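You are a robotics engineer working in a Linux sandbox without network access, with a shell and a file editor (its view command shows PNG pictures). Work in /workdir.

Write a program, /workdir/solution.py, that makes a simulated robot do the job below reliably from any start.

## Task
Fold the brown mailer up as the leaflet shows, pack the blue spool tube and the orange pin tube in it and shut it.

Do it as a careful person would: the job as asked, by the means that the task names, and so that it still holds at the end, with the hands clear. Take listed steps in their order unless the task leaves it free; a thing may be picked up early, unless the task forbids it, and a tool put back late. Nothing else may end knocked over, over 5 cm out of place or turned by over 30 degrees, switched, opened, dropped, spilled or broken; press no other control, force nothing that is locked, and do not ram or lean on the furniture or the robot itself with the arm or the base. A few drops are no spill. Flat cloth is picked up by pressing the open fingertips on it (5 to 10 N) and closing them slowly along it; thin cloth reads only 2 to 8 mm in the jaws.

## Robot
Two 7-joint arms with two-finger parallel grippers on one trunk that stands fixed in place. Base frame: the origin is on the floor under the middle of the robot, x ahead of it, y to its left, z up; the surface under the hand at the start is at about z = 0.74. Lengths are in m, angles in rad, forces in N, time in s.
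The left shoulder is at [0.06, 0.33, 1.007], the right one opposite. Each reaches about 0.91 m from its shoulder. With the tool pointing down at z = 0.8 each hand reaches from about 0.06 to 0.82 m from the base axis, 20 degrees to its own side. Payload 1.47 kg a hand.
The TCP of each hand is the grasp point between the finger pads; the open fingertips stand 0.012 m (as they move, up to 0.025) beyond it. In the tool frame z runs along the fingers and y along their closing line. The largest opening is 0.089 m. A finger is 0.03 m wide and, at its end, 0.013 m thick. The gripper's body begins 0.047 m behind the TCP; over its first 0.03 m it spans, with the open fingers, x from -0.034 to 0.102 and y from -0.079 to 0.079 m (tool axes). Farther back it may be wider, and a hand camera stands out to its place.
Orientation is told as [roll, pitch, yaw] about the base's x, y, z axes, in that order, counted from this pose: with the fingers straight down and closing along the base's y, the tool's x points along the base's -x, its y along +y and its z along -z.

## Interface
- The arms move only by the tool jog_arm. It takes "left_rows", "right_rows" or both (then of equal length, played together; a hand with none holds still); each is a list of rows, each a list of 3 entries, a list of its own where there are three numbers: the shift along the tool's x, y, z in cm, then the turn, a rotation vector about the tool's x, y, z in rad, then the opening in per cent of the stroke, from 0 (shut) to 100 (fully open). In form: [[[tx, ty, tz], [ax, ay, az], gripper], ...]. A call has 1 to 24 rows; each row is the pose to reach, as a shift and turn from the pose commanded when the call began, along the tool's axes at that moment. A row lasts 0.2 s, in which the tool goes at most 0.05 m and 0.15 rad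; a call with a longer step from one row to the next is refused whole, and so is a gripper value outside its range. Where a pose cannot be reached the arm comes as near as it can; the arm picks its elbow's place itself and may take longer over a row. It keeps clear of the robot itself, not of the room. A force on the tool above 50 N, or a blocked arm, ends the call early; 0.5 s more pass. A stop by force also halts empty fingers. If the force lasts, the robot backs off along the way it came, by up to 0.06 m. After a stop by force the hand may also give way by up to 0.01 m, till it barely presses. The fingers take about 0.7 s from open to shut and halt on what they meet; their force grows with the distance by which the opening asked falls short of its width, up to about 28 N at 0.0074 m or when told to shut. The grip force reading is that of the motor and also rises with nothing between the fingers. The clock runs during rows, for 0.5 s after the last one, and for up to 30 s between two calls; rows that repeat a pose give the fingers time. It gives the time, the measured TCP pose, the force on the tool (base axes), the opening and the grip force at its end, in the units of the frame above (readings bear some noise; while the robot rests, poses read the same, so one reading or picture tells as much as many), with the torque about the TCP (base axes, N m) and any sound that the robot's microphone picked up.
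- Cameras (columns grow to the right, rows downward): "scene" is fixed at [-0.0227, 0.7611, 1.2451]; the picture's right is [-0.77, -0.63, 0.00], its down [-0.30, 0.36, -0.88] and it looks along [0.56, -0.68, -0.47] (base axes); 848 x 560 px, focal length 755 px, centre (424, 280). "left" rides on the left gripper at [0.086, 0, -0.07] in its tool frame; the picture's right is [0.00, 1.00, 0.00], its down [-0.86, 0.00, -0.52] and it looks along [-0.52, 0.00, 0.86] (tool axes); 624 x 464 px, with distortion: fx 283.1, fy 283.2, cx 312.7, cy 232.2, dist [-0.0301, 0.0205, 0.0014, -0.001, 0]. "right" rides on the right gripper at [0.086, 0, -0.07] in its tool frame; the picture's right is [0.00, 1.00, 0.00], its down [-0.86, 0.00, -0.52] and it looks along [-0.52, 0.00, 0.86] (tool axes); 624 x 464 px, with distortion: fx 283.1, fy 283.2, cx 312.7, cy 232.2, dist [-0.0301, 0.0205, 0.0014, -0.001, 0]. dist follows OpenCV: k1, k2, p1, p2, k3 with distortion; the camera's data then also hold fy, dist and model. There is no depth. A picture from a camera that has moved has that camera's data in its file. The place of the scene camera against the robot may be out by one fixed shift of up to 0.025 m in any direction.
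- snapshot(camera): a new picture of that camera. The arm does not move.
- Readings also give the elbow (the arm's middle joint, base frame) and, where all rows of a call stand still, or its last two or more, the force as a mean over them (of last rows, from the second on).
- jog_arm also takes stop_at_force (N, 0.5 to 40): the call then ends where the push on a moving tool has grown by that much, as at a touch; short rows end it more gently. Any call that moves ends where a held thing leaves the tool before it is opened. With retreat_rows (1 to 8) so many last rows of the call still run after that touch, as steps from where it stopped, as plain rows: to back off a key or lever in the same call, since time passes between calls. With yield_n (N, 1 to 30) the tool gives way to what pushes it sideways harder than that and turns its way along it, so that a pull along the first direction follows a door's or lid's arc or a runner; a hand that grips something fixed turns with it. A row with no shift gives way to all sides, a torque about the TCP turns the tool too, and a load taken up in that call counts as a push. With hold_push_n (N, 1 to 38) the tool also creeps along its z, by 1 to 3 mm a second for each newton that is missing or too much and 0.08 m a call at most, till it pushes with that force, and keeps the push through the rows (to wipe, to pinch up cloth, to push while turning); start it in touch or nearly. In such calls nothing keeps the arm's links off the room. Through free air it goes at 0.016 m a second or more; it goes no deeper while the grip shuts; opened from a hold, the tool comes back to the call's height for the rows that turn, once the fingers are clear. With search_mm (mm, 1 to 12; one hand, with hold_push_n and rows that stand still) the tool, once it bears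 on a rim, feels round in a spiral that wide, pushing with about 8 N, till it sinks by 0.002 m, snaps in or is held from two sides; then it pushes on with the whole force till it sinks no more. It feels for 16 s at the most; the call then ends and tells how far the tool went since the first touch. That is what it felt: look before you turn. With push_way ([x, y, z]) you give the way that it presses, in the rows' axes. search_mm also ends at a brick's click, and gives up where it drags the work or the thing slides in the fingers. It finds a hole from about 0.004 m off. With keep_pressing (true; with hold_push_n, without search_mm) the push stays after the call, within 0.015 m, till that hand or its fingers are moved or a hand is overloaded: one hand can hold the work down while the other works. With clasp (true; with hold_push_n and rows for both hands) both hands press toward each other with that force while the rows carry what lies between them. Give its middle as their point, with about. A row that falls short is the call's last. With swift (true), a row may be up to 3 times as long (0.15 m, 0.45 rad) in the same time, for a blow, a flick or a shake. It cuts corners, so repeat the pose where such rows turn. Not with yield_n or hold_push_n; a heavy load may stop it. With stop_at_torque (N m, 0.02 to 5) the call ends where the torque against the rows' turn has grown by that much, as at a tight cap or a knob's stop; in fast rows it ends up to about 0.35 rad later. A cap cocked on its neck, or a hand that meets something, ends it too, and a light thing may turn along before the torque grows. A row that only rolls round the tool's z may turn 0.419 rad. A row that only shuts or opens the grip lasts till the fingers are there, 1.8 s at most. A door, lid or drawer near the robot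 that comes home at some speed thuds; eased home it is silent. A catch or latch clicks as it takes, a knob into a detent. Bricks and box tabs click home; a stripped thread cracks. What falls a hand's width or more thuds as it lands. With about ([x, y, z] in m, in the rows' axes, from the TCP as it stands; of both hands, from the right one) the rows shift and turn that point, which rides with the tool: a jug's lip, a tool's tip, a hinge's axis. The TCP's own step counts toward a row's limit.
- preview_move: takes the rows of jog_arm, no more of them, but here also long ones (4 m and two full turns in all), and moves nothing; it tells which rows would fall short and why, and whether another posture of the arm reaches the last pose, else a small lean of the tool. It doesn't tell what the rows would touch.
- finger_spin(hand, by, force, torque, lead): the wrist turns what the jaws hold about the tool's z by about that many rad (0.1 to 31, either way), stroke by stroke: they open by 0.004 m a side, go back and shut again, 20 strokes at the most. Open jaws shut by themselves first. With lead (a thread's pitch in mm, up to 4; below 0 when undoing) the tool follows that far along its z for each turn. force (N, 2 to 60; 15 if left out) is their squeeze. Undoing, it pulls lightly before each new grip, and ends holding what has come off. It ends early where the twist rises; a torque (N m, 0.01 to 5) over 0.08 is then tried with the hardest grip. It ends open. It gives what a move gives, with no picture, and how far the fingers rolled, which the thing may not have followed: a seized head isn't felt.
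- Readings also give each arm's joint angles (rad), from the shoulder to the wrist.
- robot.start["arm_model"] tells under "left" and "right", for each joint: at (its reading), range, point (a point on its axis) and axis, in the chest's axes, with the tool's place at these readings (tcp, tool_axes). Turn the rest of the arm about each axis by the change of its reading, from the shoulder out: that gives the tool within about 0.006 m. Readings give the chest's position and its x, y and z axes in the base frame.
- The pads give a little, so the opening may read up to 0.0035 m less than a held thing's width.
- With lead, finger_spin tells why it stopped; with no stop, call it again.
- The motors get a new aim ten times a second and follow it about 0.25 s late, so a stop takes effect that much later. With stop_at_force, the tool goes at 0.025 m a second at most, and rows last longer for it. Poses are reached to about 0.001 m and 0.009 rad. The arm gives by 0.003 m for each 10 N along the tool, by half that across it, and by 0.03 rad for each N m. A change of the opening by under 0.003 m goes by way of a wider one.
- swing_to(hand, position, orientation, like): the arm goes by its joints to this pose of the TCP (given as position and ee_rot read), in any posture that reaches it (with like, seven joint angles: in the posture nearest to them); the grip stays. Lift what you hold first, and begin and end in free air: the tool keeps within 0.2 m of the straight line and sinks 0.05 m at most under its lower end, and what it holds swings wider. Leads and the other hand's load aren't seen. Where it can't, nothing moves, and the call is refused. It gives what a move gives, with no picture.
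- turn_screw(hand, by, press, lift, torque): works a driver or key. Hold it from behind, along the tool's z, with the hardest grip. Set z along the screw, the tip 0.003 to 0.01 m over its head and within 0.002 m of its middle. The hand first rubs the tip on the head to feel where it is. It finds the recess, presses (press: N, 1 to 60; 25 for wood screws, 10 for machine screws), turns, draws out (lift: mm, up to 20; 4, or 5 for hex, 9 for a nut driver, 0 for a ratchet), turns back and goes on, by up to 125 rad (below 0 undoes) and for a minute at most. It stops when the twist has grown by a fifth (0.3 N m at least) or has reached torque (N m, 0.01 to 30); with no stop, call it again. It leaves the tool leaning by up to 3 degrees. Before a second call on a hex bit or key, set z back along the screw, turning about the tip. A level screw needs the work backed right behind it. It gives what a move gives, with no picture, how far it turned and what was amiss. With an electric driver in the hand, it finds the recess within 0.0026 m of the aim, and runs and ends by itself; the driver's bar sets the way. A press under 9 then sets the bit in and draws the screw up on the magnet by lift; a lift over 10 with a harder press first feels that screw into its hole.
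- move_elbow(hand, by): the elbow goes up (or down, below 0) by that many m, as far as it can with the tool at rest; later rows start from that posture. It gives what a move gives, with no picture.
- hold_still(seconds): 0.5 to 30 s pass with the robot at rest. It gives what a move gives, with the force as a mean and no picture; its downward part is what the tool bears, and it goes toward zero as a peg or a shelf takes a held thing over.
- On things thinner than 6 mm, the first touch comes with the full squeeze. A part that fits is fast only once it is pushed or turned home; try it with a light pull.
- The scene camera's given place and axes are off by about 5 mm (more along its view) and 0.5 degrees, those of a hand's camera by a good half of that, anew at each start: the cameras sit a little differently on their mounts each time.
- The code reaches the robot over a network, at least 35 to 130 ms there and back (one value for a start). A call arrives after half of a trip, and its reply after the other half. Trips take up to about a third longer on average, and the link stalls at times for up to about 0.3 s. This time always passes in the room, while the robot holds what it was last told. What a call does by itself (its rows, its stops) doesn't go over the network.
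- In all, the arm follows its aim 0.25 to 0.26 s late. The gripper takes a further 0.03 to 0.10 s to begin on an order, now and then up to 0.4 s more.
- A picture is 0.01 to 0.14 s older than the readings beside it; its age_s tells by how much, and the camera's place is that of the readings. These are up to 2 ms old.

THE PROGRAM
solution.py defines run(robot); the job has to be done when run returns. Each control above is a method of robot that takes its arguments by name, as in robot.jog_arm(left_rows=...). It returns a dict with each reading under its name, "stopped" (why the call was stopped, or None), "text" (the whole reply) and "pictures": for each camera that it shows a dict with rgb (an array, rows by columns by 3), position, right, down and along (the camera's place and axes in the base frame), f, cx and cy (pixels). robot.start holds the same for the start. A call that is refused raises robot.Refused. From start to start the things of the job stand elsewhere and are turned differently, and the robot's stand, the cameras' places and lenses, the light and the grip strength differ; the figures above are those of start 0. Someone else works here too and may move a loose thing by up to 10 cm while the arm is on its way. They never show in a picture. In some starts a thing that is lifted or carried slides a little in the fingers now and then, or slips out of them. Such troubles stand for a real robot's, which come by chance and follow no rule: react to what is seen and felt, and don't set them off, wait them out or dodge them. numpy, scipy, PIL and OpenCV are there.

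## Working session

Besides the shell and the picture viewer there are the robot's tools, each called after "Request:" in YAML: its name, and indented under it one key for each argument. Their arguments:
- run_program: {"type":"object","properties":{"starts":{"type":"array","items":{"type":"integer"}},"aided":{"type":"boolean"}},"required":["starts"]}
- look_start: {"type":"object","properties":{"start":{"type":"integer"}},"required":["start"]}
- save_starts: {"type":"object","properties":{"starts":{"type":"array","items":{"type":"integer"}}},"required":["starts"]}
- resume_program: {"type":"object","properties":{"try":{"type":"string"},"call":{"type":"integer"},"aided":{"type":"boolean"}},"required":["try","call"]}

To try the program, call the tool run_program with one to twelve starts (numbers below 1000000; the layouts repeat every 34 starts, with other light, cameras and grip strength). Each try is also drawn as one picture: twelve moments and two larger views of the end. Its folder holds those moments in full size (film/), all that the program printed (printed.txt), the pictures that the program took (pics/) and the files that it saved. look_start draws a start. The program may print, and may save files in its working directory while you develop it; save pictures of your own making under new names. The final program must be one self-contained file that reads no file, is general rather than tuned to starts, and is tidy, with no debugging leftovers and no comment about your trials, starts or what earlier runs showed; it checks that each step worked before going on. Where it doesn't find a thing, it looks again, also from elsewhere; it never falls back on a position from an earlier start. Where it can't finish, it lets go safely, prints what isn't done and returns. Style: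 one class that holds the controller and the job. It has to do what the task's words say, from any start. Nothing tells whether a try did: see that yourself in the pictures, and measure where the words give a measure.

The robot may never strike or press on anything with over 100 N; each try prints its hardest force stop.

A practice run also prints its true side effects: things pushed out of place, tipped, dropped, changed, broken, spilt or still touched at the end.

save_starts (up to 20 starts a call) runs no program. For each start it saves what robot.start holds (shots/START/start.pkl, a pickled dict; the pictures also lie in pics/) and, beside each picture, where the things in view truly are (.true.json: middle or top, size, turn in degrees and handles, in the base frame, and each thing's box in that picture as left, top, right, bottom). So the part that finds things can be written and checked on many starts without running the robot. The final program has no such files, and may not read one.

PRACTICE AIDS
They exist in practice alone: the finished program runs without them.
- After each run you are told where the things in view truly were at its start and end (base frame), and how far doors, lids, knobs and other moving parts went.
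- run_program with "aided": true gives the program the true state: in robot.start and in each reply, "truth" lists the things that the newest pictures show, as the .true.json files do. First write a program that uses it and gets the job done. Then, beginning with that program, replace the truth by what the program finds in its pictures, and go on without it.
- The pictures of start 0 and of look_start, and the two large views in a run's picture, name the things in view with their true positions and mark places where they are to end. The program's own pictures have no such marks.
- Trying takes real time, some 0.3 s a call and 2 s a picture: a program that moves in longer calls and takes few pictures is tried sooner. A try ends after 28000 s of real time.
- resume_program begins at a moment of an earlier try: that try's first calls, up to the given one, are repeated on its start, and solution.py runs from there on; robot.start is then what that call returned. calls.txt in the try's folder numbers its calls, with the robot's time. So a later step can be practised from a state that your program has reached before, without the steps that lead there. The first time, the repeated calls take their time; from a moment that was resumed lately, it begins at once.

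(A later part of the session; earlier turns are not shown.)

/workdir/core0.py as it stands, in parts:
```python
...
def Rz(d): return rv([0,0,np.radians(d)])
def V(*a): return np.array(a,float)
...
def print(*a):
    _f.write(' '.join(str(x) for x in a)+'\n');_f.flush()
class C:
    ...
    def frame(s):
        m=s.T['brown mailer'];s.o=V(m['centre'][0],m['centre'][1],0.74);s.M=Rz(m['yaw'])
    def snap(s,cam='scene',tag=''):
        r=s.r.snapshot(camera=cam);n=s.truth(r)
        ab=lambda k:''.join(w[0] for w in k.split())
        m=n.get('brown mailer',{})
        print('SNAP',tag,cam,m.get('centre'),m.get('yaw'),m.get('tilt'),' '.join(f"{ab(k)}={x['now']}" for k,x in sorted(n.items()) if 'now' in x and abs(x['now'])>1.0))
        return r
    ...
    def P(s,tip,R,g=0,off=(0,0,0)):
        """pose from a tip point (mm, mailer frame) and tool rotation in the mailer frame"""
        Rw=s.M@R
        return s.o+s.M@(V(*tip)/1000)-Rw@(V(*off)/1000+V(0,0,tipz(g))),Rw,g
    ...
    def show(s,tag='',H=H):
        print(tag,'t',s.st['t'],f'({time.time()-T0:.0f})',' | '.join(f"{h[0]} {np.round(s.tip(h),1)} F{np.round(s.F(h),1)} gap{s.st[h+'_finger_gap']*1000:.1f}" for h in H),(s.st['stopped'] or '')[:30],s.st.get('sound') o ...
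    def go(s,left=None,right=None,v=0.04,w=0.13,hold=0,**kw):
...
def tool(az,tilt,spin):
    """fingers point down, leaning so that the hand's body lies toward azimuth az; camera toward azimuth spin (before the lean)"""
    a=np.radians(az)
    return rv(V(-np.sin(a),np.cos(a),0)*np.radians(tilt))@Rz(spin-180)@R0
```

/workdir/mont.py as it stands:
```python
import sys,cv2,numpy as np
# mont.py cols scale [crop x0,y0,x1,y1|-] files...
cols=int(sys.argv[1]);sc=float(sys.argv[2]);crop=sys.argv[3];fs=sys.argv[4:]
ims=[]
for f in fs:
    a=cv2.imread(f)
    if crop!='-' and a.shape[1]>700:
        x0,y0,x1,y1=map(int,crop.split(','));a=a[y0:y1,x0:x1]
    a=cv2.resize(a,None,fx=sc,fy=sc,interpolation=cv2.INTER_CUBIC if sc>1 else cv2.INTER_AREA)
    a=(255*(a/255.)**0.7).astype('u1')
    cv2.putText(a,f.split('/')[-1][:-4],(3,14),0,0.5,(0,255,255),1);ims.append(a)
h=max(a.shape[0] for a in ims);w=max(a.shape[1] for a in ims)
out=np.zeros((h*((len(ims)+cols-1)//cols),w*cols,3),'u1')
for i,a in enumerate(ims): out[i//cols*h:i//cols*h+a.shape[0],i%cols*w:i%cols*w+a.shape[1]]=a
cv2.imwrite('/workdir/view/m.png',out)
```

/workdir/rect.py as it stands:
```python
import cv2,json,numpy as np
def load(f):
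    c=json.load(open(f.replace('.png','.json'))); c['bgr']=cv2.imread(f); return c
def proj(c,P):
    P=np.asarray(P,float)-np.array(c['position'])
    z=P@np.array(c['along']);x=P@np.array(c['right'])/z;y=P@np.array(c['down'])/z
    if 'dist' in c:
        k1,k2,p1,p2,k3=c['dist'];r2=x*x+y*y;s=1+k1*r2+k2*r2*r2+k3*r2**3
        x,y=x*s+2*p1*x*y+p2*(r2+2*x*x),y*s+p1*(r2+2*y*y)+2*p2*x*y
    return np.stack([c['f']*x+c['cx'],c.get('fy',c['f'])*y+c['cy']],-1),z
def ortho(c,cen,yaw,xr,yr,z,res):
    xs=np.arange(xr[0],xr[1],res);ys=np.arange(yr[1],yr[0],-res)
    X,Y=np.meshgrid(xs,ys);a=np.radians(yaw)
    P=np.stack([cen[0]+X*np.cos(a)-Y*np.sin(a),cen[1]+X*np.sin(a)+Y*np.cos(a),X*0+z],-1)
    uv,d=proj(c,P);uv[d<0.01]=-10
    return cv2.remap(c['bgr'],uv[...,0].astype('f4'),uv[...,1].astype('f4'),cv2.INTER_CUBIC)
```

Request:
run_program:
  starts: [14]
  aided: true

```text
start 14: the program ran to its end; ended at 59 s after 42 calls; force stops 6, the hardest at 69 N; side effects: sample box is still touched; picture: runs/012_start14/film.png
truly, at the start (base frame, m): brown mailer middle [0.492, -0.027, 0.742], turned -88.0 degrees; blue spool tube middle [0.482, 0.264, 0.753], turned 66.0 degrees; brown mailer inside top [0.496, -0.027, 0.744], turned -88.0 degrees; orange pin tube middle [0.416, -0.441, 0.753], turned 117.0 degrees; brown mailer left inner wall middle [0.485, 0.155, 0.742], turned to 0.1 degrees (shut 90.0, open 0.0); brown mailer left wall top middle [0.487, 0.123, 0.742], turned to 0.1 degrees (shut 90.0, open 0.0); brown mailer left front ear middle [0.409, 0.077, 0.742], turned to 1.2 degrees (shut 90.0, open 0.0); brown mailer left outer wall middle [0.488, 0.09, 0.742], turned to 0.8 degrees (shut 90.0, open 0.0); brown mailer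 left back ear middle [0.568, 0.083, 0.742], turned to 0.6 degrees (shut 90.0, open 0.0); brown mailer front wall middle [0.412, -0.031, 0.742], turned to -0.0 degrees (shut 90.0, open 0.0); brown mailer left lid wing middle [0.649, 0.077, 0.742], turned to 0.6 degrees (shut 90.0, open 0.0); brown mailer back wall middle [0.574, -0.024, 0.742], turned to -0.0 degrees (shut 90.0, open 0.0); brown mailer right front ear middle [0.417, -0.138, 0.743], turned to -0.0 degrees (shut 90.0, open 0.0); brown mailer right inner wall middle [0.5, -0.21, 0.744], turned to -0.0 degrees (shut 90.0, open 0.0); brown mailer right wall top middle [0.498, -0.178, 0.743], turned to -0.1 degrees (shut 90.0, open 0.0); brown mailer right outer wall middle [0.497, -0.145, 0.743], turned to -0.4 degrees (shut 90.0, open 0.0)
truly, at the end (base frame, m): brown mailer middle [0.47, -0.04, 0.742], turned -86.0 degrees; blue spool tube middle [0.482, 0.264, 0.753], turned 66.0 degrees; brown mailer inside top [0.474, -0.039, 0.744], turned -86.0 degrees; orange pin tube middle [0.416, -0.441, 0.753], turned 117.0 degrees; brown mailer left outer wall middle [0.462, 0.078, 0.742], turned to 0.7 degrees (shut 90.0, open 0.0); brown mailer back wall middle [0.551, -0.034, 0.742], turned to -0.0 degrees (shut 90.0, open 0.0); brown mailer left back ear middle [0.542, 0.073, 0.742], turned to 0.7 degrees (shut 90.0, open 0.0); brown mailer left wall top middle [0.46, 0.111, 0.742], turned to 0.1 degrees (shut 90.0, open 0.0); brown mailer front wall middle [0.39, -0.045, 0.743], turned to 0.2 degrees (shut 90.0, open 0.0); brown mailer left front ear middle [0.383, 0.062, 0.742], turned to 1.1 degrees (shut 90.0, open 0.0); brown mailer right front ear middle [0.399, -0.152, 0.744], turned to 0.0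 degrees (shut 90.0, open 0.0); brown mailer left inner wall middle [0.457, 0.143, 0.742], turned to 0.1 degrees (shut 90.0, open 0.0); brown mailer left lid wing middle [0.624, 0.07, 0.742], turned to 0.6 degrees (shut 90.0, open 0.0); brown mailer lid middle [0.63, -0.028, 0.742], turned to -0.1 degrees (shut 90.0, open 0.0); brown mailer right back ear middle [0.557, -0.141, 0.744], turned to -0.0 degrees (shut 90.0, open 0.0); brown mailer right outer wall middle [0.479, -0.157, 0.744], turned to 0.1 degrees (shut 90.0, open 0.0)
truly, parts that move: brown mailer left inner wall turns from 90 (shut) to 0 (open) degrees: 0.1 at the start, 0.1 to 0.1 on the way, 0.1 at the end; brown mailer left wall top turns from 90 (shut) to 0 (open) degrees: 0.1 at the start, 0.1 to 0.1 on the way, 0.1 at the end; brown mailer left front ear turns from 90 (shut) to 0 (open) degrees: 1.2 at the start, 1.1 to 1.2 on the way, 1.1 at the end; brown mailer left outer wall turns from 90 (shut) to 0 (open) degrees: 0.8 at the start, 0.3 to 0.8 on the way, 0.7 at the end; brown mailer left back ear turns from 90 (shut) to 0 (open) degrees: 0.6 at the start, 0.6 to 0.8 on the way, 0.7 at the end; brown mailer front wall turns from 90 (shut) to 0 (open) degrees: -0 at the start, -0 to 0.2 on the way, 0.2 at the end; brown mailer left lid wing turns from 90 (shut) to 0 (open) degrees: 0.6 at the start, 0.6 to 0.6 on the way, 0.6 at the end; brown mailer back wall turns from 90 (shut) to 0 (open) degrees: -0 at the start, -0.3 to 1.1 on the way, -0 at the end
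```

```bash
cd /workdir; for d in $(ls -dt runs/* | head -1); do echo $d; cat $d/log.txt; done
```

```text
runs/012_start14
hold t 6.1 (11) l [-8.8 21.3  8.9] F[-3.8 -4.6 14.5] gap0.2 | r [ 120.1 -169.9  120.5] F[-0.  -0.3  0. ] gap0.0  
drag t 8.4 (19) l [-10.3 -30.9   8.9] F[-1.3  4.6 12.2] gap0.2 | r [ 120.1 -169.7  120.4] F[-1.2  0.  -1.1] gap0.0  
SNAP  left [0.463, -0.033, 0.741] -87.0 0 lfe=1.2
hold2 t 11.4 (30) l [-33.5  28.    8.8] F[ -5.5 -10.   31.8] gap0.2 | r [  45.4 -135.   -27.4] F[ 0.6 -2.3 -0.1] gap0.0  
20 t 14.6 (42) l [-33.2  28.4   8.8] F[-5.  -8.4 30.2] gap0.2 | r [  44.6 -114.6   13.3] F[ 0.1 -0.9  0. ] gap0.0  
SNAP 20 right [0.467, -0.035, 0.741] -87.0 0 lfe=1.2
   >> ['stopped in row 6 (right hand): the force on the tool passed its limit at 63 N (the readings are from after the stop); the commanded pose is now the measured one']
SNAP rel right [0.468, -0.035, 0.742] -87.0 1 lfe=1.2
   >> ['stopped in row 2 (right hand): the force on the tool passed its limit at 55 N (the readings are from after the stop); the commanded pose is now the measured one']
35 t 17.3 (53) l [-33.7  30.   10. ] F[0.  0.2 1.9] gap0.2 | r [  45.9 -116.2    1.6] F[ 2.4 -4.5  9.5] gap0.0 stopped in row 2 (right hand): 
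SNAP 35 right [0.468, -0.036, 0.742] -87.0 1 lfe=1.2
   >> ['stopped in row 7 (right hand): the force on the tool passed its limit at 69 N (the readings are from after the stop); the commanded pose is now the measured one']
SNAP rel right [0.468, -0.036, 0.742] -87.0 1 lfe=1.1
   >> ['stopped in row 2 (right hand): the force on the tool passed its limit at 55 N (the readings are from after the stop); the commanded pose is now the measured one']
60 t 20.2 (66) l [-34.   31.1  10.2] F[-0.6  0.2  0.8] gap0.2 | r [  44.4 -115.6    2.2] F[ 0.9 -1.9  4.8] gap0.0 stopped in row 2 (right hand): 
SNAP 60 right [0.468, -0.036, 0.742] -87.0 1 lfe=1.1
   >> ['stopped in row 11 (right hand): the force on the tool passed its limit at 57 N (the readings are from after the stop); the commanded pose is now the measured one']
SNAP rel right [0.468, -0.036, 0.742] -87.0 1 lfe=1.1
   >> ['stopped in row 3 (right hand): the force on the tool passed its limit at 51 N (the readings are from after the stop); the commanded pose is now the measured one']
90 t 24.0 (78) l [-34.   30.9  10.2] F[0.7 0.3 0.2] gap0.2 | r [  44.9 -116.7    1.7] F[ 1.2 -3.1  4.9] gap0.0 stopped in row 3 (right hand): 
SNAP 90 right [0.468, -0.036, 0.742] -87.0 1 lfe=1.1
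SNAP rel right [0.468, -0.037, 0.742] -87.0 1 lfe=1.1
120 t 33.0 (105) l [-33.7  31.   10.1] F[ 0.4 -0.7  1.1] gap0.2 | r [ 46.2 -39.   42.7] F[-0.  -0.5  0.6] gap0.0  
SNAP 120 right [0.469, -0.037, 0.742] -87.0 1 lfe=1.1
SNAP rel right [0.469, -0.037, 0.742] -87.0 1 lfe=1.1
150 t 41.8 (131) l [-33.7  30.9  10.1] F[ 0.6  0.4 -0.3] gap0.2 | r [ 44.6 -18.8  24.2] F[-0.6  0.  -1. ] gap0.0  
SNAP 150 right [0.469, -0.038, 0.742] -86.0 1 lfe=1.1
SNAP rel right [0.469, -0.038, 0.742] -86.0 1 lfe=1.1
170 t 49.7 (153) l [-33.8  30.8  10. ] F[-0.1 -0.4 -0.4] gap0.2 | r [ 45.1 -12.8   8.5] F[ 0.8 -2.1  4.8] gap0.0  
SNAP 170 right [0.47, -0.039, 0.742] -86.0 0 lfe=1.1
SNAP rel right [0.47, -0.039, 0.742] -86.0 1 lfe=1.1
SNAP rel right [0.47, -0.039, 0.742] -86.0 1 lfe=1.1
SNAP later right [0.47, -0.04, 0.742] -86.0 1 lfe=1.1
SNAP  scene [0.47, -0.04, 0.742] -86.0 1 lfe=1.1
```

```bash
cd /workdir; d=runs/012_start14; ls $d/pics/*.png | tr '\n' ' '; python3 mont.py 2 1.6 0,150,620,480 $d/pics/000_scene.png $(ls $d/pics/*scene.png | tail -1) shots/22/pics/000_scene.png shots/29/pics/000_scene.png
```

```text
runs/012_start14/pics/000_left.png runs/012_start14/pics/000_right.png runs/012_start14/pics/000_scene.png runs/012_start14/pics/006_left.png runs/012_start14/pics/011_right.png runs/012_start14/pics/013_right.png runs/012_start14/pics/016_right.png runs/012_start14/pics/018_right.png runs/012_start14/pics/020_right.png runs/012_start14/pics/023_right.png runs/012_start14/pics/025_right.png runs/012_start14/pics/027_right.png runs/012_start14/pics/031_right.png runs/012_start14/pics/033_right.png runs/012_start14/pics/037_right.png runs/012_start14/pics/039_right.png runs/012_start14/pics/042_right.png runs/012_start14/pics/044_right.png runs/012_start14/pics/046_right.png runs/012_start14/pics/049_right.png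 runs/012_start14/pics/050_scene.png 
```

View /workdir/view/m.png

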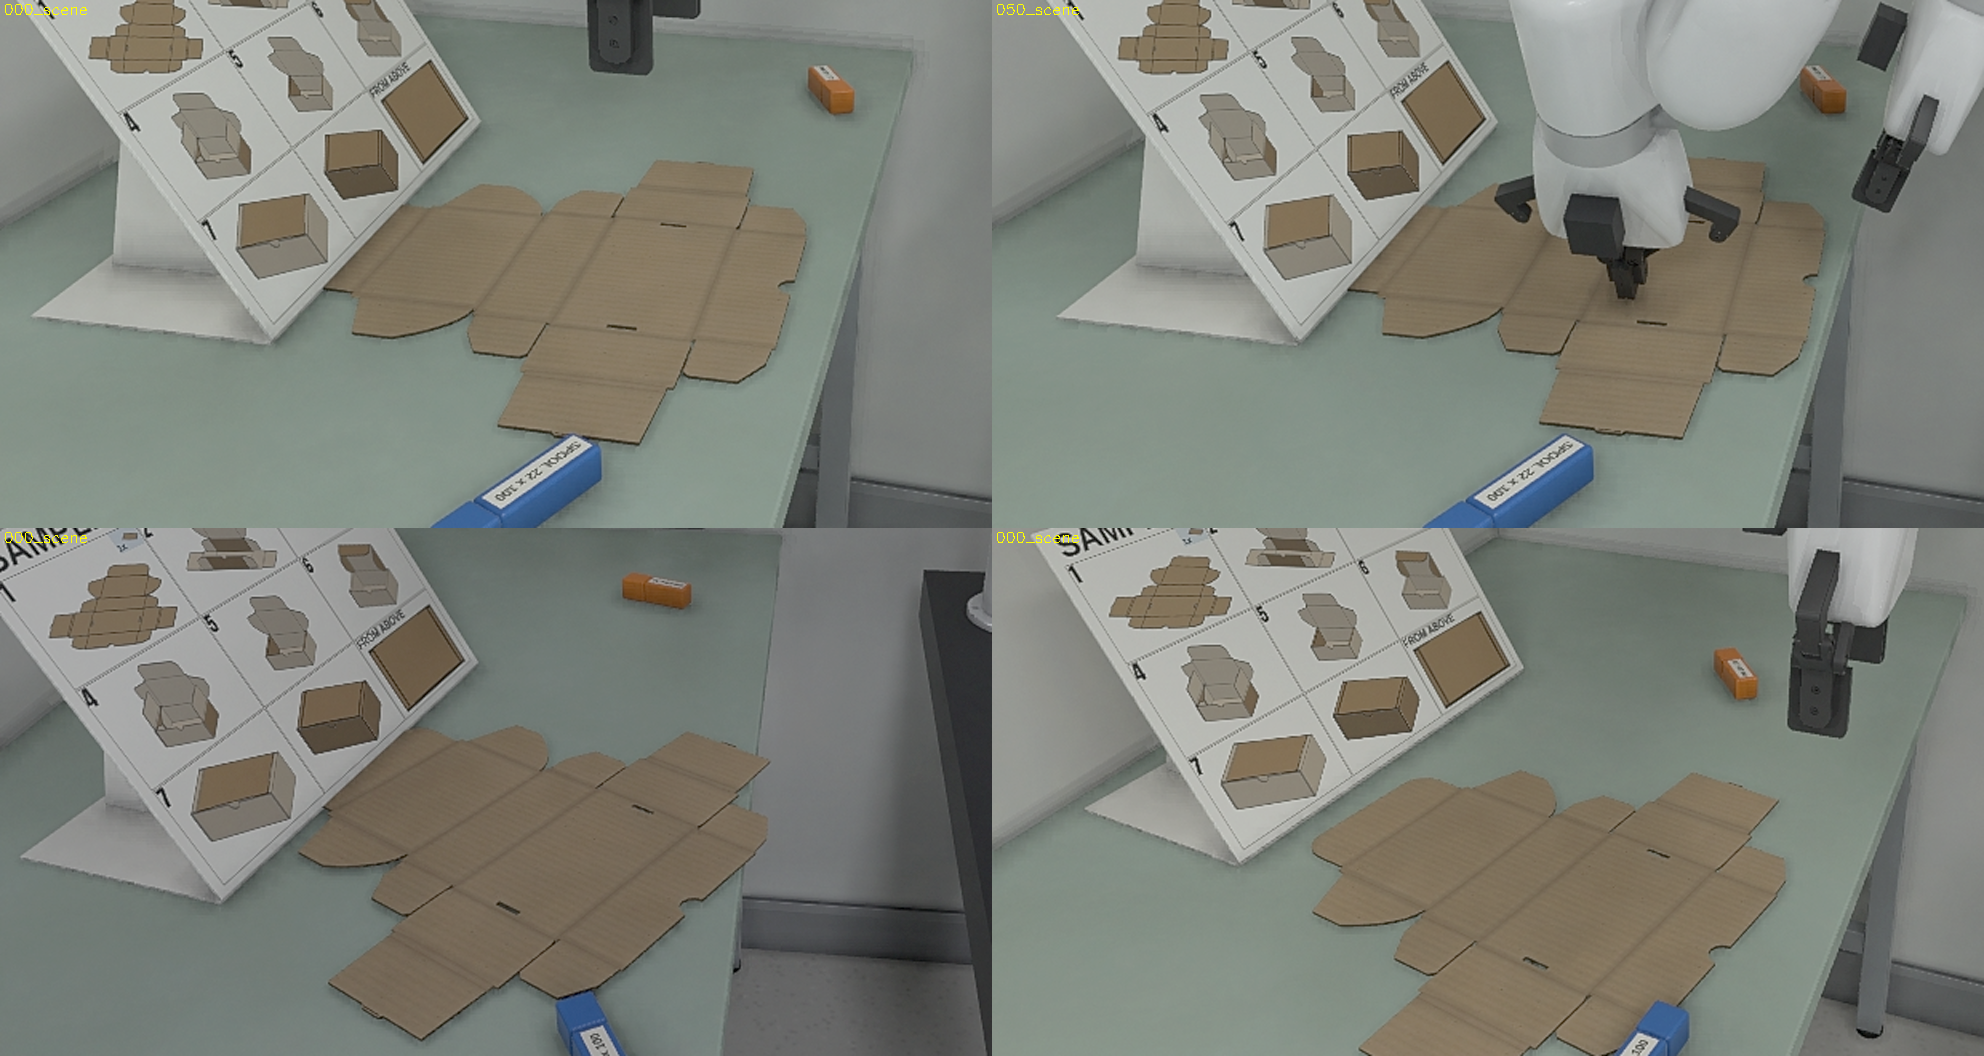

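```bash
cd /workdir
python3 - <<'E'
import sys; sys.path.insert(0,'/workdir')
from rect import *
for i in range(34):
    r=[]
    for cam in ('left','right'):
        c=load(f'/workdir/shots/{i}/pics/000_{cam}.png');y0=c['position'][1]
        o=ortho(c,[0,y0],-90,(-0.2,0.2),(0.28,0.55),0.74,0.001).astype(float)
        g=(o[...,1]-0.5*(o[...,0]+o[...,2]))/(o.sum(2)/3+1)
        p=np.percentile(g,75,axis=1);d=p[:-4]-p[4:];d[(o[4:].sum(2)==0).mean(1)>0.2]=0
        k=d.argmax();r.append((round(0.55-0.001*(k+2),3),round(d[k],3)))
    print(i,r[0][0],r[1][0],end=' | ')
E
cat > e5.py <<'E'
def run(robot):
    s=C(robot);s.frame();r=('right',)
    RL=tool(180,0,-90);RR=tool(-90,20,-90);off=(-14.2,0,0);X=45
    s.go(s.P((0,20,15),RL,100),s.P((150,-170,120),RR),hold=1)
    s.go(s.P((0,20,-5),RL,100),v=0.006,hold=2);s.show('hold')
    s.o=V(0.405+0.070,0.0,0.74);s.M=Rz(-90)
    s.go(s.P((0,20,-5),RL,100),v=0.01,w=0.04,hold=2);s.show('drag');s.go(s.P((0,20,15),RL,100));s.snap('left');s.frame()
    if s.o[0]>0.485:return
    RL=tool(180,25,0)
    s.go([s.P((-35,25,15),RL)]*2+[s.P((-35,25,-8),RL)],[s.P((X,-130,10),RR,0,off)]*2+[s.P((X,-120,-22),RR,0,off)],hold=2);s.show('hold2')
    def arc(a,L,x=X,n=1.5):
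        t=np.radians(a);return s.P((x,-51.5-L*np.cos(t)-n*np.sin(t),1.5+L*np.sin(t)-n*np.cos(t)),RR,0,off)
    L=50;a0=-20
    for A in (20,40,65,90,120,150,170):
        if s.go(right=[arc(a,L) for a in list(np.arange(a0,A,10))+[A]],hold=4):return
        s.show(A);s.snap('right',A)
        if s.T['front wall']['now']<5:return
        a0=max(-5,A-70)
        if s.go(right=[arc(a,L) for a in np.arange(A,a0-1,-15)]+[arc(a0,L)],hold=1):return
        s.snap('right','rel')
    s.go(right=[arc(70,L),s.P((X,-125,60),RR,0,off)],hold=2);s.snap('right','rel')
    s.r.hold_still(seconds=4);s.snap('right','later');s.snap()
E
cat core0.py e5.py > solution.py
```

```text
0 0.39 0.459 | 1 0.525 0.345 | 2 0.394 0.385 | 3 0.445 0.437 | 4 0.34 0.344 | 5 0.343 0.338 | 6 0.438 0.445 | 7 0.396 0.393 | 8 0.347 0.338 | 9 0.441 0.413 | 10 0.436 0.437 | 11 0.386 0.392 | 12 0.348 0.342 | 13 0.384 0.39 | 14 0.341 0.342 | 15 0.298 0.326 | 16 0.513 0.443 | 17 0.341 0.346 | 18 0.501 0.466 | 19 0.344 0.339 | 20 0.439 0.437 | 21 0.431 0.435 | 22 0.34 0.541 | 23 0.428 0.432 | 24 0.389 0.378 | 25 0.53 0.345 | 26 0.436 0.426 | 27 0.344 0.492 | 28 0.347 0.344 | 29 0.437 0.442 | 30 0.391 0.379 | 31 0.438 0.437 | 32 0.345 0.346 | 33 0.427 0.439 | 
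```

Request:
run_program:
  starts: [19]
  aided: true

```text
start 19: the program ran to its end; ended at 9 s after 5 calls; force stops 0; side effects: none; picture: runs/013_start19/film.png
truly, at the start (base frame, m): brown mailer middle [0.553, 0.042, 0.741], turned -106.0 degrees; blue spool tube middle [0.466, 0.258, 0.753], turned 15.0 degrees; brown mailer inside top [0.557, 0.04, 0.743], turned -106.0 degrees; orange pin tube middle [0.441, -0.249, 0.753], turned -149.0 degrees; brown mailer left front ear middle [0.505, 0.166, 0.741], turned to -0.0 degrees (shut 90.0, open 0.0); brown mailer left inner wall middle [0.602, 0.218, 0.741], turned to -0.0 degrees (shut 90.0, open 0.0); brown mailer left wall top middle [0.593, 0.187, 0.741], turned to -0.0 degrees (shut 90.0, open 0.0); brown mailer left outer wall middle [0.584, 0.155, 0.741], turned to -0.0 degrees (shut 90.0, open 0.0); brown mailer front wall middle [0.475, 0.063, 0.741], turned to 0.0 degrees (shut 90.0, open 0.0); brown mailer left back ear middle [0.658, 0.124, 0.741], turned to 0.0 degrees (shut 90.0, open 0.0); brown mailer right front ear middle [0.447, -0.041, 0.741], turned to -0.0 degrees (shut 90.0, open 0.0); brown mailer right inner wall middle [0.503, -0.135, 0.741], turned to -0.0 degrees (shut 90.0, open 0.0); brown mailer right wall top middle [0.512, -0.104, 0.741], turned to -0.0 degrees (shut 90.0, open 0.0); brown mailer right outer wall middle [0.521, -0.072, 0.741], turned to -0.0 degrees (shut 90.0, open 0.0); brown mailer back wall middle [0.631, 0.02, 0.741], turned to -0.0 degrees (shut 90.0, open 0.0); brown mailer left lid wing middle [0.734, 0.093, 0.741], turned to 0.0 degrees (shut 90.0, open 0.0)
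truly, at the end (base frame, m): brown mailer middle [0.486, 0.016, 0.742], turned -95.0 degrees; blue spool tube middle [0.466, 0.258, 0.753], turned 15.0 degrees; brown mailer inside top [0.49, 0.015, 0.743], turned -95.0 degrees; orange pin tube middle [0.441, -0.249, 0.753], turned -149.0 degrees; brown mailer back wall middle [0.567, 0.008, 0.742], turned to 0.1 degrees (shut 90.0, open 0.0); brown mailer front wall middle [0.406, 0.023, 0.742], turned to 0.3 degrees (shut 90.0, open 0.0); brown mailer right outer wall middle [0.475, -0.102, 0.742], turned to 0.1 degrees (shut 90.0, open 0.0); brown mailer right back ear middle [0.556, -0.098, 0.742], turned to 0.6 degrees (shut 90.0, open 0.0); brown mailer right front ear middle [0.397, -0.084, 0.742], turned to 0.6 degrees (shut 90.0, open 0.0); brown mailer left outer wall middle [0.497, 0.133, 0.742], turned to 0.4 degrees (shut 90.0, open 0.0); brown mailer right wall top middle [0.472, -0.134, 0.742], turned to -0.1 degrees (shut 90.0, open 0.0); brown mailer left back ear middle [0.575, 0.116, 0.742], turned to 0.5 degrees (shut 90.0, open 0.0); brown mailer left front ear middle [0.417, 0.13, 0.742], turned to 0.5 degrees (shut 90.0, open 0.0); brown mailer lid middle [0.646, 0.001, 0.742], turned to -0.1 degrees (shut 90.0, open 0.0); brown mailer left wall top middle [0.5, 0.166, 0.742], turned to 0.0 degrees (shut 90.0, open 0.0); brown mailer right inner wall middle [0.469, -0.166, 0.742], turned to -0.0 degrees (shut 90.0, open 0.0)
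truly, parts that move: brown mailer left front ear turns from 90 (shut) to 0 (open) degrees: -0 at the start, -0 to 0.5 on the way, 0.5 at the end; brown mailer left inner wall turns from 90 (shut) to 0 (open) degrees: -0 at the start, -0 to -0 on the way, -0 at the end; brown mailer left wall top turns from 90 (shut) to 0 (open) degrees: -0 at the start, -0 to -0 on the way, 0 at the end; brown mailer left outer wall turns from 90 (shut) to 0 (open) degrees: -0 at the start, -0 to 0.5 on the way, 0.4 at the end; brown mailer front wall turns from 90 (shut) to 0 (open) degrees: 0 at the start, 0 to 0.3 on the way, 0.3 at the end; brown mailer left back ear turns from 90 (shut) to 0 (open) degrees: 0 at the start, 0 to 0.5 on the way, 0.5 at the end; brown mailer right front ear turns from 90 (shut) to 0 (open) degrees: -0 at the start, -0 to 0.6 on the way, 0.6 at the end; brown mailer right inner wall turns from 90 (shut) to 0 (open) degrees: -0 at the start, -0 to -0 on the way, -0 at the end
```

```bash
cd /workdir; for d in $(ls -dt runs/* | head -1); do echo $d; cat $d/log.txt; done
```

```text
runs/013_start19
hold t 4.5 (10) l [ 0.7 22.6  2.9] F[-2.1 -3.5 13.5] gap89.3 | r [ 149.7 -170.4  119.8] F[ 0.1 -0.3 -0.2] gap0.1  
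drag t 7.3 (22) l [ 0.4 24.2  2. ] F[-0.7  1.8  9.5] gap91.5 | r [  55.  -126.9  119.8] F[ 0.2 -0.2  1.4] gap0.1  
   >> ['stopped in row 1 (left hand): the held thing left the tool; the commanded pose is now the measured one']
SNAP  left [0.486, 0.016, 0.742] -95.0 0 
```

```bash
cd /workdir
cat > e5.py <<'E'
def run(robot):
    s=C(robot);s.frame();r=('right',)
    RL=tool(180,0,-60);RR=tool(-90,0,-90);off=(-14.2,0,0);X=45
    s.go(s.P((-120,0,12),RL),s.P((120,0,12),RR),hold=1)
    s.go(s.P((-120,0,-3),RL),s.P((120,0,-3),RR),v=0.006,hold=1);s.show('hold')
    s.o=V(0.34+0.070,0.0,0.74);s.M=Rz(-90)
    s.go(s.P((-120,0,-3),RL),s.P((120,0,-3),RR),v=0.015,w=0.04,hold=1);s.show('drag');s.go(s.P((-120,0,25),RL),s.P((120,0,25),RR));s.snap('left');s.frame()
    if s.o[0]>0.422:return
    RL=tool(180,25,0);RR=tool(-90,20,-90)
    s.go([s.P((-35,25,15),RL)]*2+[s.P((-35,25,-8),RL)],[s.P((X,-130,15),RR,0,off)]*2+[s.P((X,-120,-22),RR,0,off)],hold=2);s.show('hold2')
    def arc(a,L,x=X,n=1.5):
        t=np.radians(a);return s.P((x,-51.5-L*np.cos(t)-n*np.sin(t),1.5+L*np.sin(t)-n*np.cos(t)),RR,0,off)
    L=50;a0=-20
    for A in (20,40,65,90,120,150,170):
        if s.go(right=[arc(a,L) for a in list(np.arange(a0,A,10))+[A]],hold=4):return
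        s.show(A);s.snap('right',A)
        if s.T['front wall']['now']<5:return
        a0=max(-5,A-70)
        if s.go(right=[arc(a,L) for a in np.arange(A,a0-1,-15)]+[arc(a0,L)],hold=1):return
        s.snap('right','rel')
    s.go(right=[arc(70,L),s.P((X,-125,60),RR,0,off)],hold=2);s.snap('right','rel')
    s.r.hold_still(seconds=4);s.snap('right','later');s.snap()
E
cat core0.py e5.py > solution.py
```

```text
(no output)
```

Request:
run_program:
  starts: [19]
  aided: true

```text
start 19: the program ran to its end; ended at 9 s after 5 calls; force stops 0; side effects: none; picture: runs/014_start19/film.png
truly, at the start (base frame, m): brown mailer middle [0.553, 0.042, 0.741], turned -106.0 degrees; blue spool tube middle [0.466, 0.258, 0.753], turned 15.0 degrees; brown mailer inside top [0.557, 0.04, 0.743], turned -106.0 degrees; orange pin tube middle [0.441, -0.249, 0.753], turned -149.0 degrees; brown mailer left front ear middle [0.505, 0.166, 0.741], turned to -0.0 degrees (shut 90.0, open 0.0); brown mailer left inner wall middle [0.602, 0.218, 0.741], turned to -0.0 degrees (shut 90.0, open 0.0); brown mailer left wall top middle [0.593, 0.187, 0.741], turned to -0.0 degrees (shut 90.0, open 0.0); brown mailer left outer wall middle [0.584, 0.155, 0.741], turned to -0.0 degrees (shut 90.0, open 0.0); brown mailer front wall middle [0.475, 0.063, 0.741], turned to 0.0 degrees (shut 90.0, open 0.0); brown mailer left back ear middle [0.658, 0.124, 0.741], turned to 0.0 degrees (shut 90.0, open 0.0); brown mailer right front ear middle [0.447, -0.041, 0.741], turned to -0.0 degrees (shut 90.0, open 0.0); brown mailer right inner wall middle [0.503, -0.135, 0.741], turned to -0.0 degrees (shut 90.0, open 0.0); brown mailer right wall top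 middle [0.512, -0.104, 0.741], turned to -0.0 degrees (shut 90.0, open 0.0); brown mailer right outer wall middle [0.521, -0.072, 0.741], turned to -0.0 degrees (shut 90.0, open 0.0); brown mailer back wall middle [0.631, 0.02, 0.741], turned to -0.0 degrees (shut 90.0, open 0.0); brown mailer left lid wing middle [0.734, 0.093, 0.741], turned to 0.0 degrees (shut 90.0, open 0.0)
truly, at the end (base frame, m): brown mailer middle [0.437, 0.007, 0.742], turned -93.0 degrees; blue spool tube middle [0.466, 0.258, 0.753], turned 15.0 degrees; brown mailer inside top [0.441, 0.007, 0.743], turned -93.0 degrees; orange pin tube middle [0.441, -0.249, 0.753], turned -149.0 degrees; brown mailer right outer wall middle [0.432, -0.111, 0.742], turned to -0.0 degrees (shut 90.0, open 0.0); brown mailer right wall top middle [0.43, -0.143, 0.742], turned to 0.6 degrees (shut 90.0, open 0.0); brown mailer left outer wall middle [0.443, 0.125, 0.742], turned to 0.0 degrees (shut 90.0, open 0.0); brown mailer left front ear middle [0.363, 0.118, 0.742], turned to 0.1 degrees (shut 90.0, open 0.0); brown mailer left wall top middle [0.445, 0.158, 0.742], turned to 0.5 degrees (shut 90.0, open 0.0); brown mailer right inner wall middle [0.429, -0.175, 0.742], turned to -0.0 degrees (shut 90.0, open 0.0); brown mailer right front ear middle [0.353, -0.096, 0.742], turned to 0.0 degrees (shut 90.0, open 0.0); brown mailer left inner wall middle [0.446, 0.19, 0.742], turned to -0.0 degrees (shut 90.0, open 0.0); brown mailer right back ear middle [0.512, -0.104, 0.742], turned to 0.1 degrees (shut 90.0, open 0.0); brown mailer left back ear middle [0.522, 0.111, 0.742], turned to 0.1 degrees (shut 90.0, open 0.0); brown mailer front wall middle [0.357, 0.011, 0.742], turned to 0.1 degrees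 (shut 90.0, open 0.0); brown mailer back wall middle [0.519, 0.003, 0.742], turned to -0.0 degrees (shut 90.0, open 0.0)
truly, parts that move: brown mailer left front ear turns from 90 (shut) to 0 (open) degrees: -0 at the start, -0 to 0.1 on the way, 0.1 at the end; brown mailer left inner wall turns from 90 (shut) to 0 (open) degrees: -0 at the start, -0 to -0 on the way, -0 at the end; brown mailer left wall top turns from 90 (shut) to 0 (open) degrees: -0 at the start, -0 to 0.5 on the way, 0.5 at the end; brown mailer left outer wall turns from 90 (shut) to 0 (open) degrees: -0 at the start, -0 to -0 on the way, 0 at the end; brown mailer front wall turns from 90 (shut) to 0 (open) degrees: 0 at the start, 0 to 0.1 on the way, 0.1 at the end; brown mailer left back ear turns from 90 (shut) to 0 (open) degrees: 0 at the start, 0 to 0.1 on the way, 0.1 at the end; brown mailer right front ear turns from 90 (shut) to 0 (open) degrees: -0 at the start, -0 to -0 on the way, 0 at the end; brown mailer right inner wall turns from 90 (shut) to 0 (open) degrees: -0 at the start, -0 to -0 on the way, -0 at the end
```

```bash
cd /workdir; for d in $(ls -dt runs/* | head -1); do echo $d; cat $d/log.txt; done
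```

```text
runs/014_start19
hold t 4.1 (10) l [-120.1    2.1    2.8] F[-1.8 -4.8 10.3] gap0.0 | r [118.9   0.4   3. ] F[ 2.9 -2.5 10.5] gap0.0  
drag t 7.3 (22) l [-120.1    5.4    2.7] F[-1.8  3.7 12.2] gap0.0 | r [118.6   3.7   2.9] F[-1.2  3.9  9.3] gap0.0  
SNAP  left [0.437, 0.007, 0.742] -93.0 0 
```

```bash
cd /workdir
python3 - <<'E'
s=open('/workdir/e5.py').read()
a=s.index("    s.go(s.P((-120,0,12),RL)");b=s.index("    if s.o[0]>0.422")
s=s[:a]+"""    for it in range(2):
        s.go(s.P((-120,0,12),RL),s.P((120,0,12),RR),hold=1)
        s.go(s.P((-120,0,-3),RL),s.P((120,0,-3),RR),v=0.006,hold=1);s.show('hold')
        s.o=s.o+1.2*(V(0.34+0.070,0.0,0.74)-s.o);s.M=Rz(-90)
        s.go(s.P((-120,0,-3),RL),s.P((120,0,-3),RR),v=0.008,w=0.04,hold=1);s.show('drag');s.go(s.P((-120,0,25),RL),s.P((120,0,25),RR));s.snap('left');s.frame()
        if s.o[0]<0.42:break
"""+s[b:]
open('/workdir/e5.py','w').write(s)
E
cat core0.py e5.py > solution.py
```

```text
(no output)
```

Request:
run_program:
  starts: [19]
  aided: true

```text
start 19: the program ran to its end; ended at 22 s after 13 calls; force stops 1, the hardest at 50 N; side effects: sample box is still touched; picture: runs/015_start19/film.png
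truly, at the start (base frame, m): brown mailer middle [0.553, 0.042, 0.741], turned -106.0 degrees; blue spool tube middle [0.466, 0.258, 0.753], turned 15.0 degrees; brown mailer inside top [0.557, 0.04, 0.743], turned -106.0 degrees; orange pin tube middle [0.441, -0.249, 0.753], turned -149.0 degrees; brown mailer left front ear middle [0.505, 0.166, 0.741], turned to -0.0 degrees (shut 90.0, open 0.0); brown mailer left inner wall middle [0.602, 0.218, 0.741], turned to -0.0 degrees (shut 90.0, open 0.0); brown mailer left wall top middle [0.593, 0.187, 0.741], turned to -0.0 degrees (shut 90.0, open 0.0); brown mailer left outer wall middle [0.584, 0.155, 0.741], turned to -0.0 degrees (shut 90.0, open 0.0); brown mailer front wall middle [0.475, 0.063, 0.741], turned to 0.0 degrees (shut 90.0, open 0.0); brown mailer left back ear middle [0.658, 0.124, 0.741], turned to 0.0 degrees (shut 90.0, open 0.0); brown mailer right front ear middle [0.447, -0.041, 0.741], turned to -0.0 degrees (shut 90.0, open 0.0); brown mailer right inner wall middle [0.503, -0.135, 0.741], turned to -0.0 degrees (shut 90.0, open 0.0); brown mailer right wall top middle [0.512, -0.104, 0.741], turned to -0.0 degrees (shut 90.0, open 0.0); brown mailer right outer wall middle [0.521, -0.072, 0.741], turned to -0.0 degrees (shut 90.0, open 0.0); brown mailer back wall middle [0.631, 0.02, 0.741], turned to -0.0 degrees (shut 90.0, open 0.0); brown mailer left lid wing middle [0.734, 0.093, 0.741], turned to 0.0 degrees (shut 90.0, open 0.0)
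truly, at the end (base frame, m): brown mailer middle [0.416, -0.004, 0.741], turned -90.0 degrees; blue spool tube middle [0.466, 0.258, 0.753], turned 15.0 degrees; brown mailer inside top [0.42, -0.004, 0.743], turned -90.0 degrees; orange pin tube middle [0.441, -0.249, 0.753], turned -149.0 degrees; brown mailer front wall middle [0.335, -0.003, 0.742], turned to 1.3 degrees (shut 90.0, open 0.0); brown mailer left outer wall middle [0.416, 0.114, 0.742], turned to 0.4 degrees (shut 90.0, open 0.0); brown mailer back wall middle [0.497, -0.004, 0.742], turned to 0.0 degrees (shut 90.0, open 0.0); brown mailer left back ear middle [0.496, 0.103, 0.742], turned to 0.1 degrees (shut 90.0, open 0.0); brown mailer right front ear middle [0.335, -0.111, 0.742], turned to 0.0 degrees (shut 90.0, open 0.0); brown mailer left wall top middle [0.417, 0.147, 0.742], turned to 0.3 degrees (shut 90.0, open 0.0); brown mailer left front ear middle [0.337, 0.104, 0.742], turned to 0.1 degrees (shut 90.0, open 0.0); brown mailer left inner wall middle [0.417, 0.179, 0.742], turned to -0.0 degrees (shut 90.0, open 0.0); brown mailer lid middle [0.576, -0.005, 0.742], turned to 0.0 degrees (shut 90.0, open 0.0); brown mailer left lid wing middle [0.577, 0.094, 0.742], turned to 0.0 degrees (shut 90.0, open 0.0); brown mailer right outer wall middle [0.415, -0.122, 0.742], turned to 0.0 degrees (shut 90.0, open 0.0); brown mailer right back ear middle [0.495, -0.112, 0.742], turned to 0.0 degrees (shut 90.0, open 0.0)
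truly, parts that move: brown mailer left front ear turns from 90 (shut) to 0 (open) degrees: -0 at the start, -0 to 0.1 on the way, 0.1 at the end; brown mailer left inner wall turns from 90 (shut) to 0 (open) degrees: -0 at the start, -0 to -0 on the way, -0 at the end; brown mailer left wall top turns from 90 (shut) to 0 (open) degrees: -0 at the start, -0 to 0.3 on the way, 0.3 at the end; brown mailer left outer wall turns from 90 (shut) to 0 (open) degrees: -0 at the start, -0 to 0.4 on the way, 0.4 at the end; brown mailer front wall turns from 90 (shut) to 0 (open) degrees: 0 at the start, 0 to 7.4 on the way, 1.3 at the end; brown mailer left back ear turns from 90 (shut) to 0 (open) degrees: 0 at the start, 0 to 0.1 on the way, 0.1 at the end; brown mailer right front ear turns from 90 (shut) to 0 (open) degrees: -0 at the start, -0 to -0 on the way, 0 at the end; brown mailer right inner wall turns from 90 (shut) to 0 (open) degrees: -0 at the start, -0 to -0 on the way, -0 at the end
```

```bash
cd /workdir; for d in $(ls -dt runs/* | head -1); do echo $d; cat $d/log.txt; done
```

```text
runs/015_start19
hold t 4.0 (6) l [-120.1    2.1    2.8] F[-1.8 -4.9 10.4] gap0.0 | r [118.9   0.3   3. ] F[ 3.2 -2.7 10.8] gap0.0  
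drag t 11.0 (37) l [-118.8    4.9    2.8] F[-2.3  3.3 13.4] gap0.0 | r [118.1   3.6   2.9] F[-0.4  3.1  9.4] gap0.0  
SNAP  left [0.408, -0.001, 0.742] -93.0 0 
   >> ['stopped in row 12 (left hand): the force on the tool passed its limit at 50 N (the readings are from after the stop); the commanded pose is now the measured one']
hold2 t 15.2 (48) l [-34.7  26.    9.5] F[-1.6  0.1  0.4] gap0.0 | r [  44.2 -139.2   -2.6] F[-0.5  0.1  0.3] gap0.0 stopped in row 12 (left hand): 
20 t 17.6 (58) l [-33.4  27.   11.1] F[-0.6  0.7  5.1] gap0.0 | r [  45.6 -113.5   11.9] F[ 0.7 -2.3 -1.2] gap0.0  
SNAP 20 right [0.415, -0.004, 0.745] -91.0 4 bw=4.1 fw=7.4
SNAP rel right [0.416, -0.004, 0.741] -90.0 0 
40 t 21.8 (71) l [-34.2  25.3   9.3] F[-0.8 -0.1  2.3] gap0.0 | r [  45.  -104.7   27.3] F[-0.6  1.  -0.2] gap0.0  
SNAP 40 right [0.416, -0.004, 0.741] -90.0 0 fw=1.3
```

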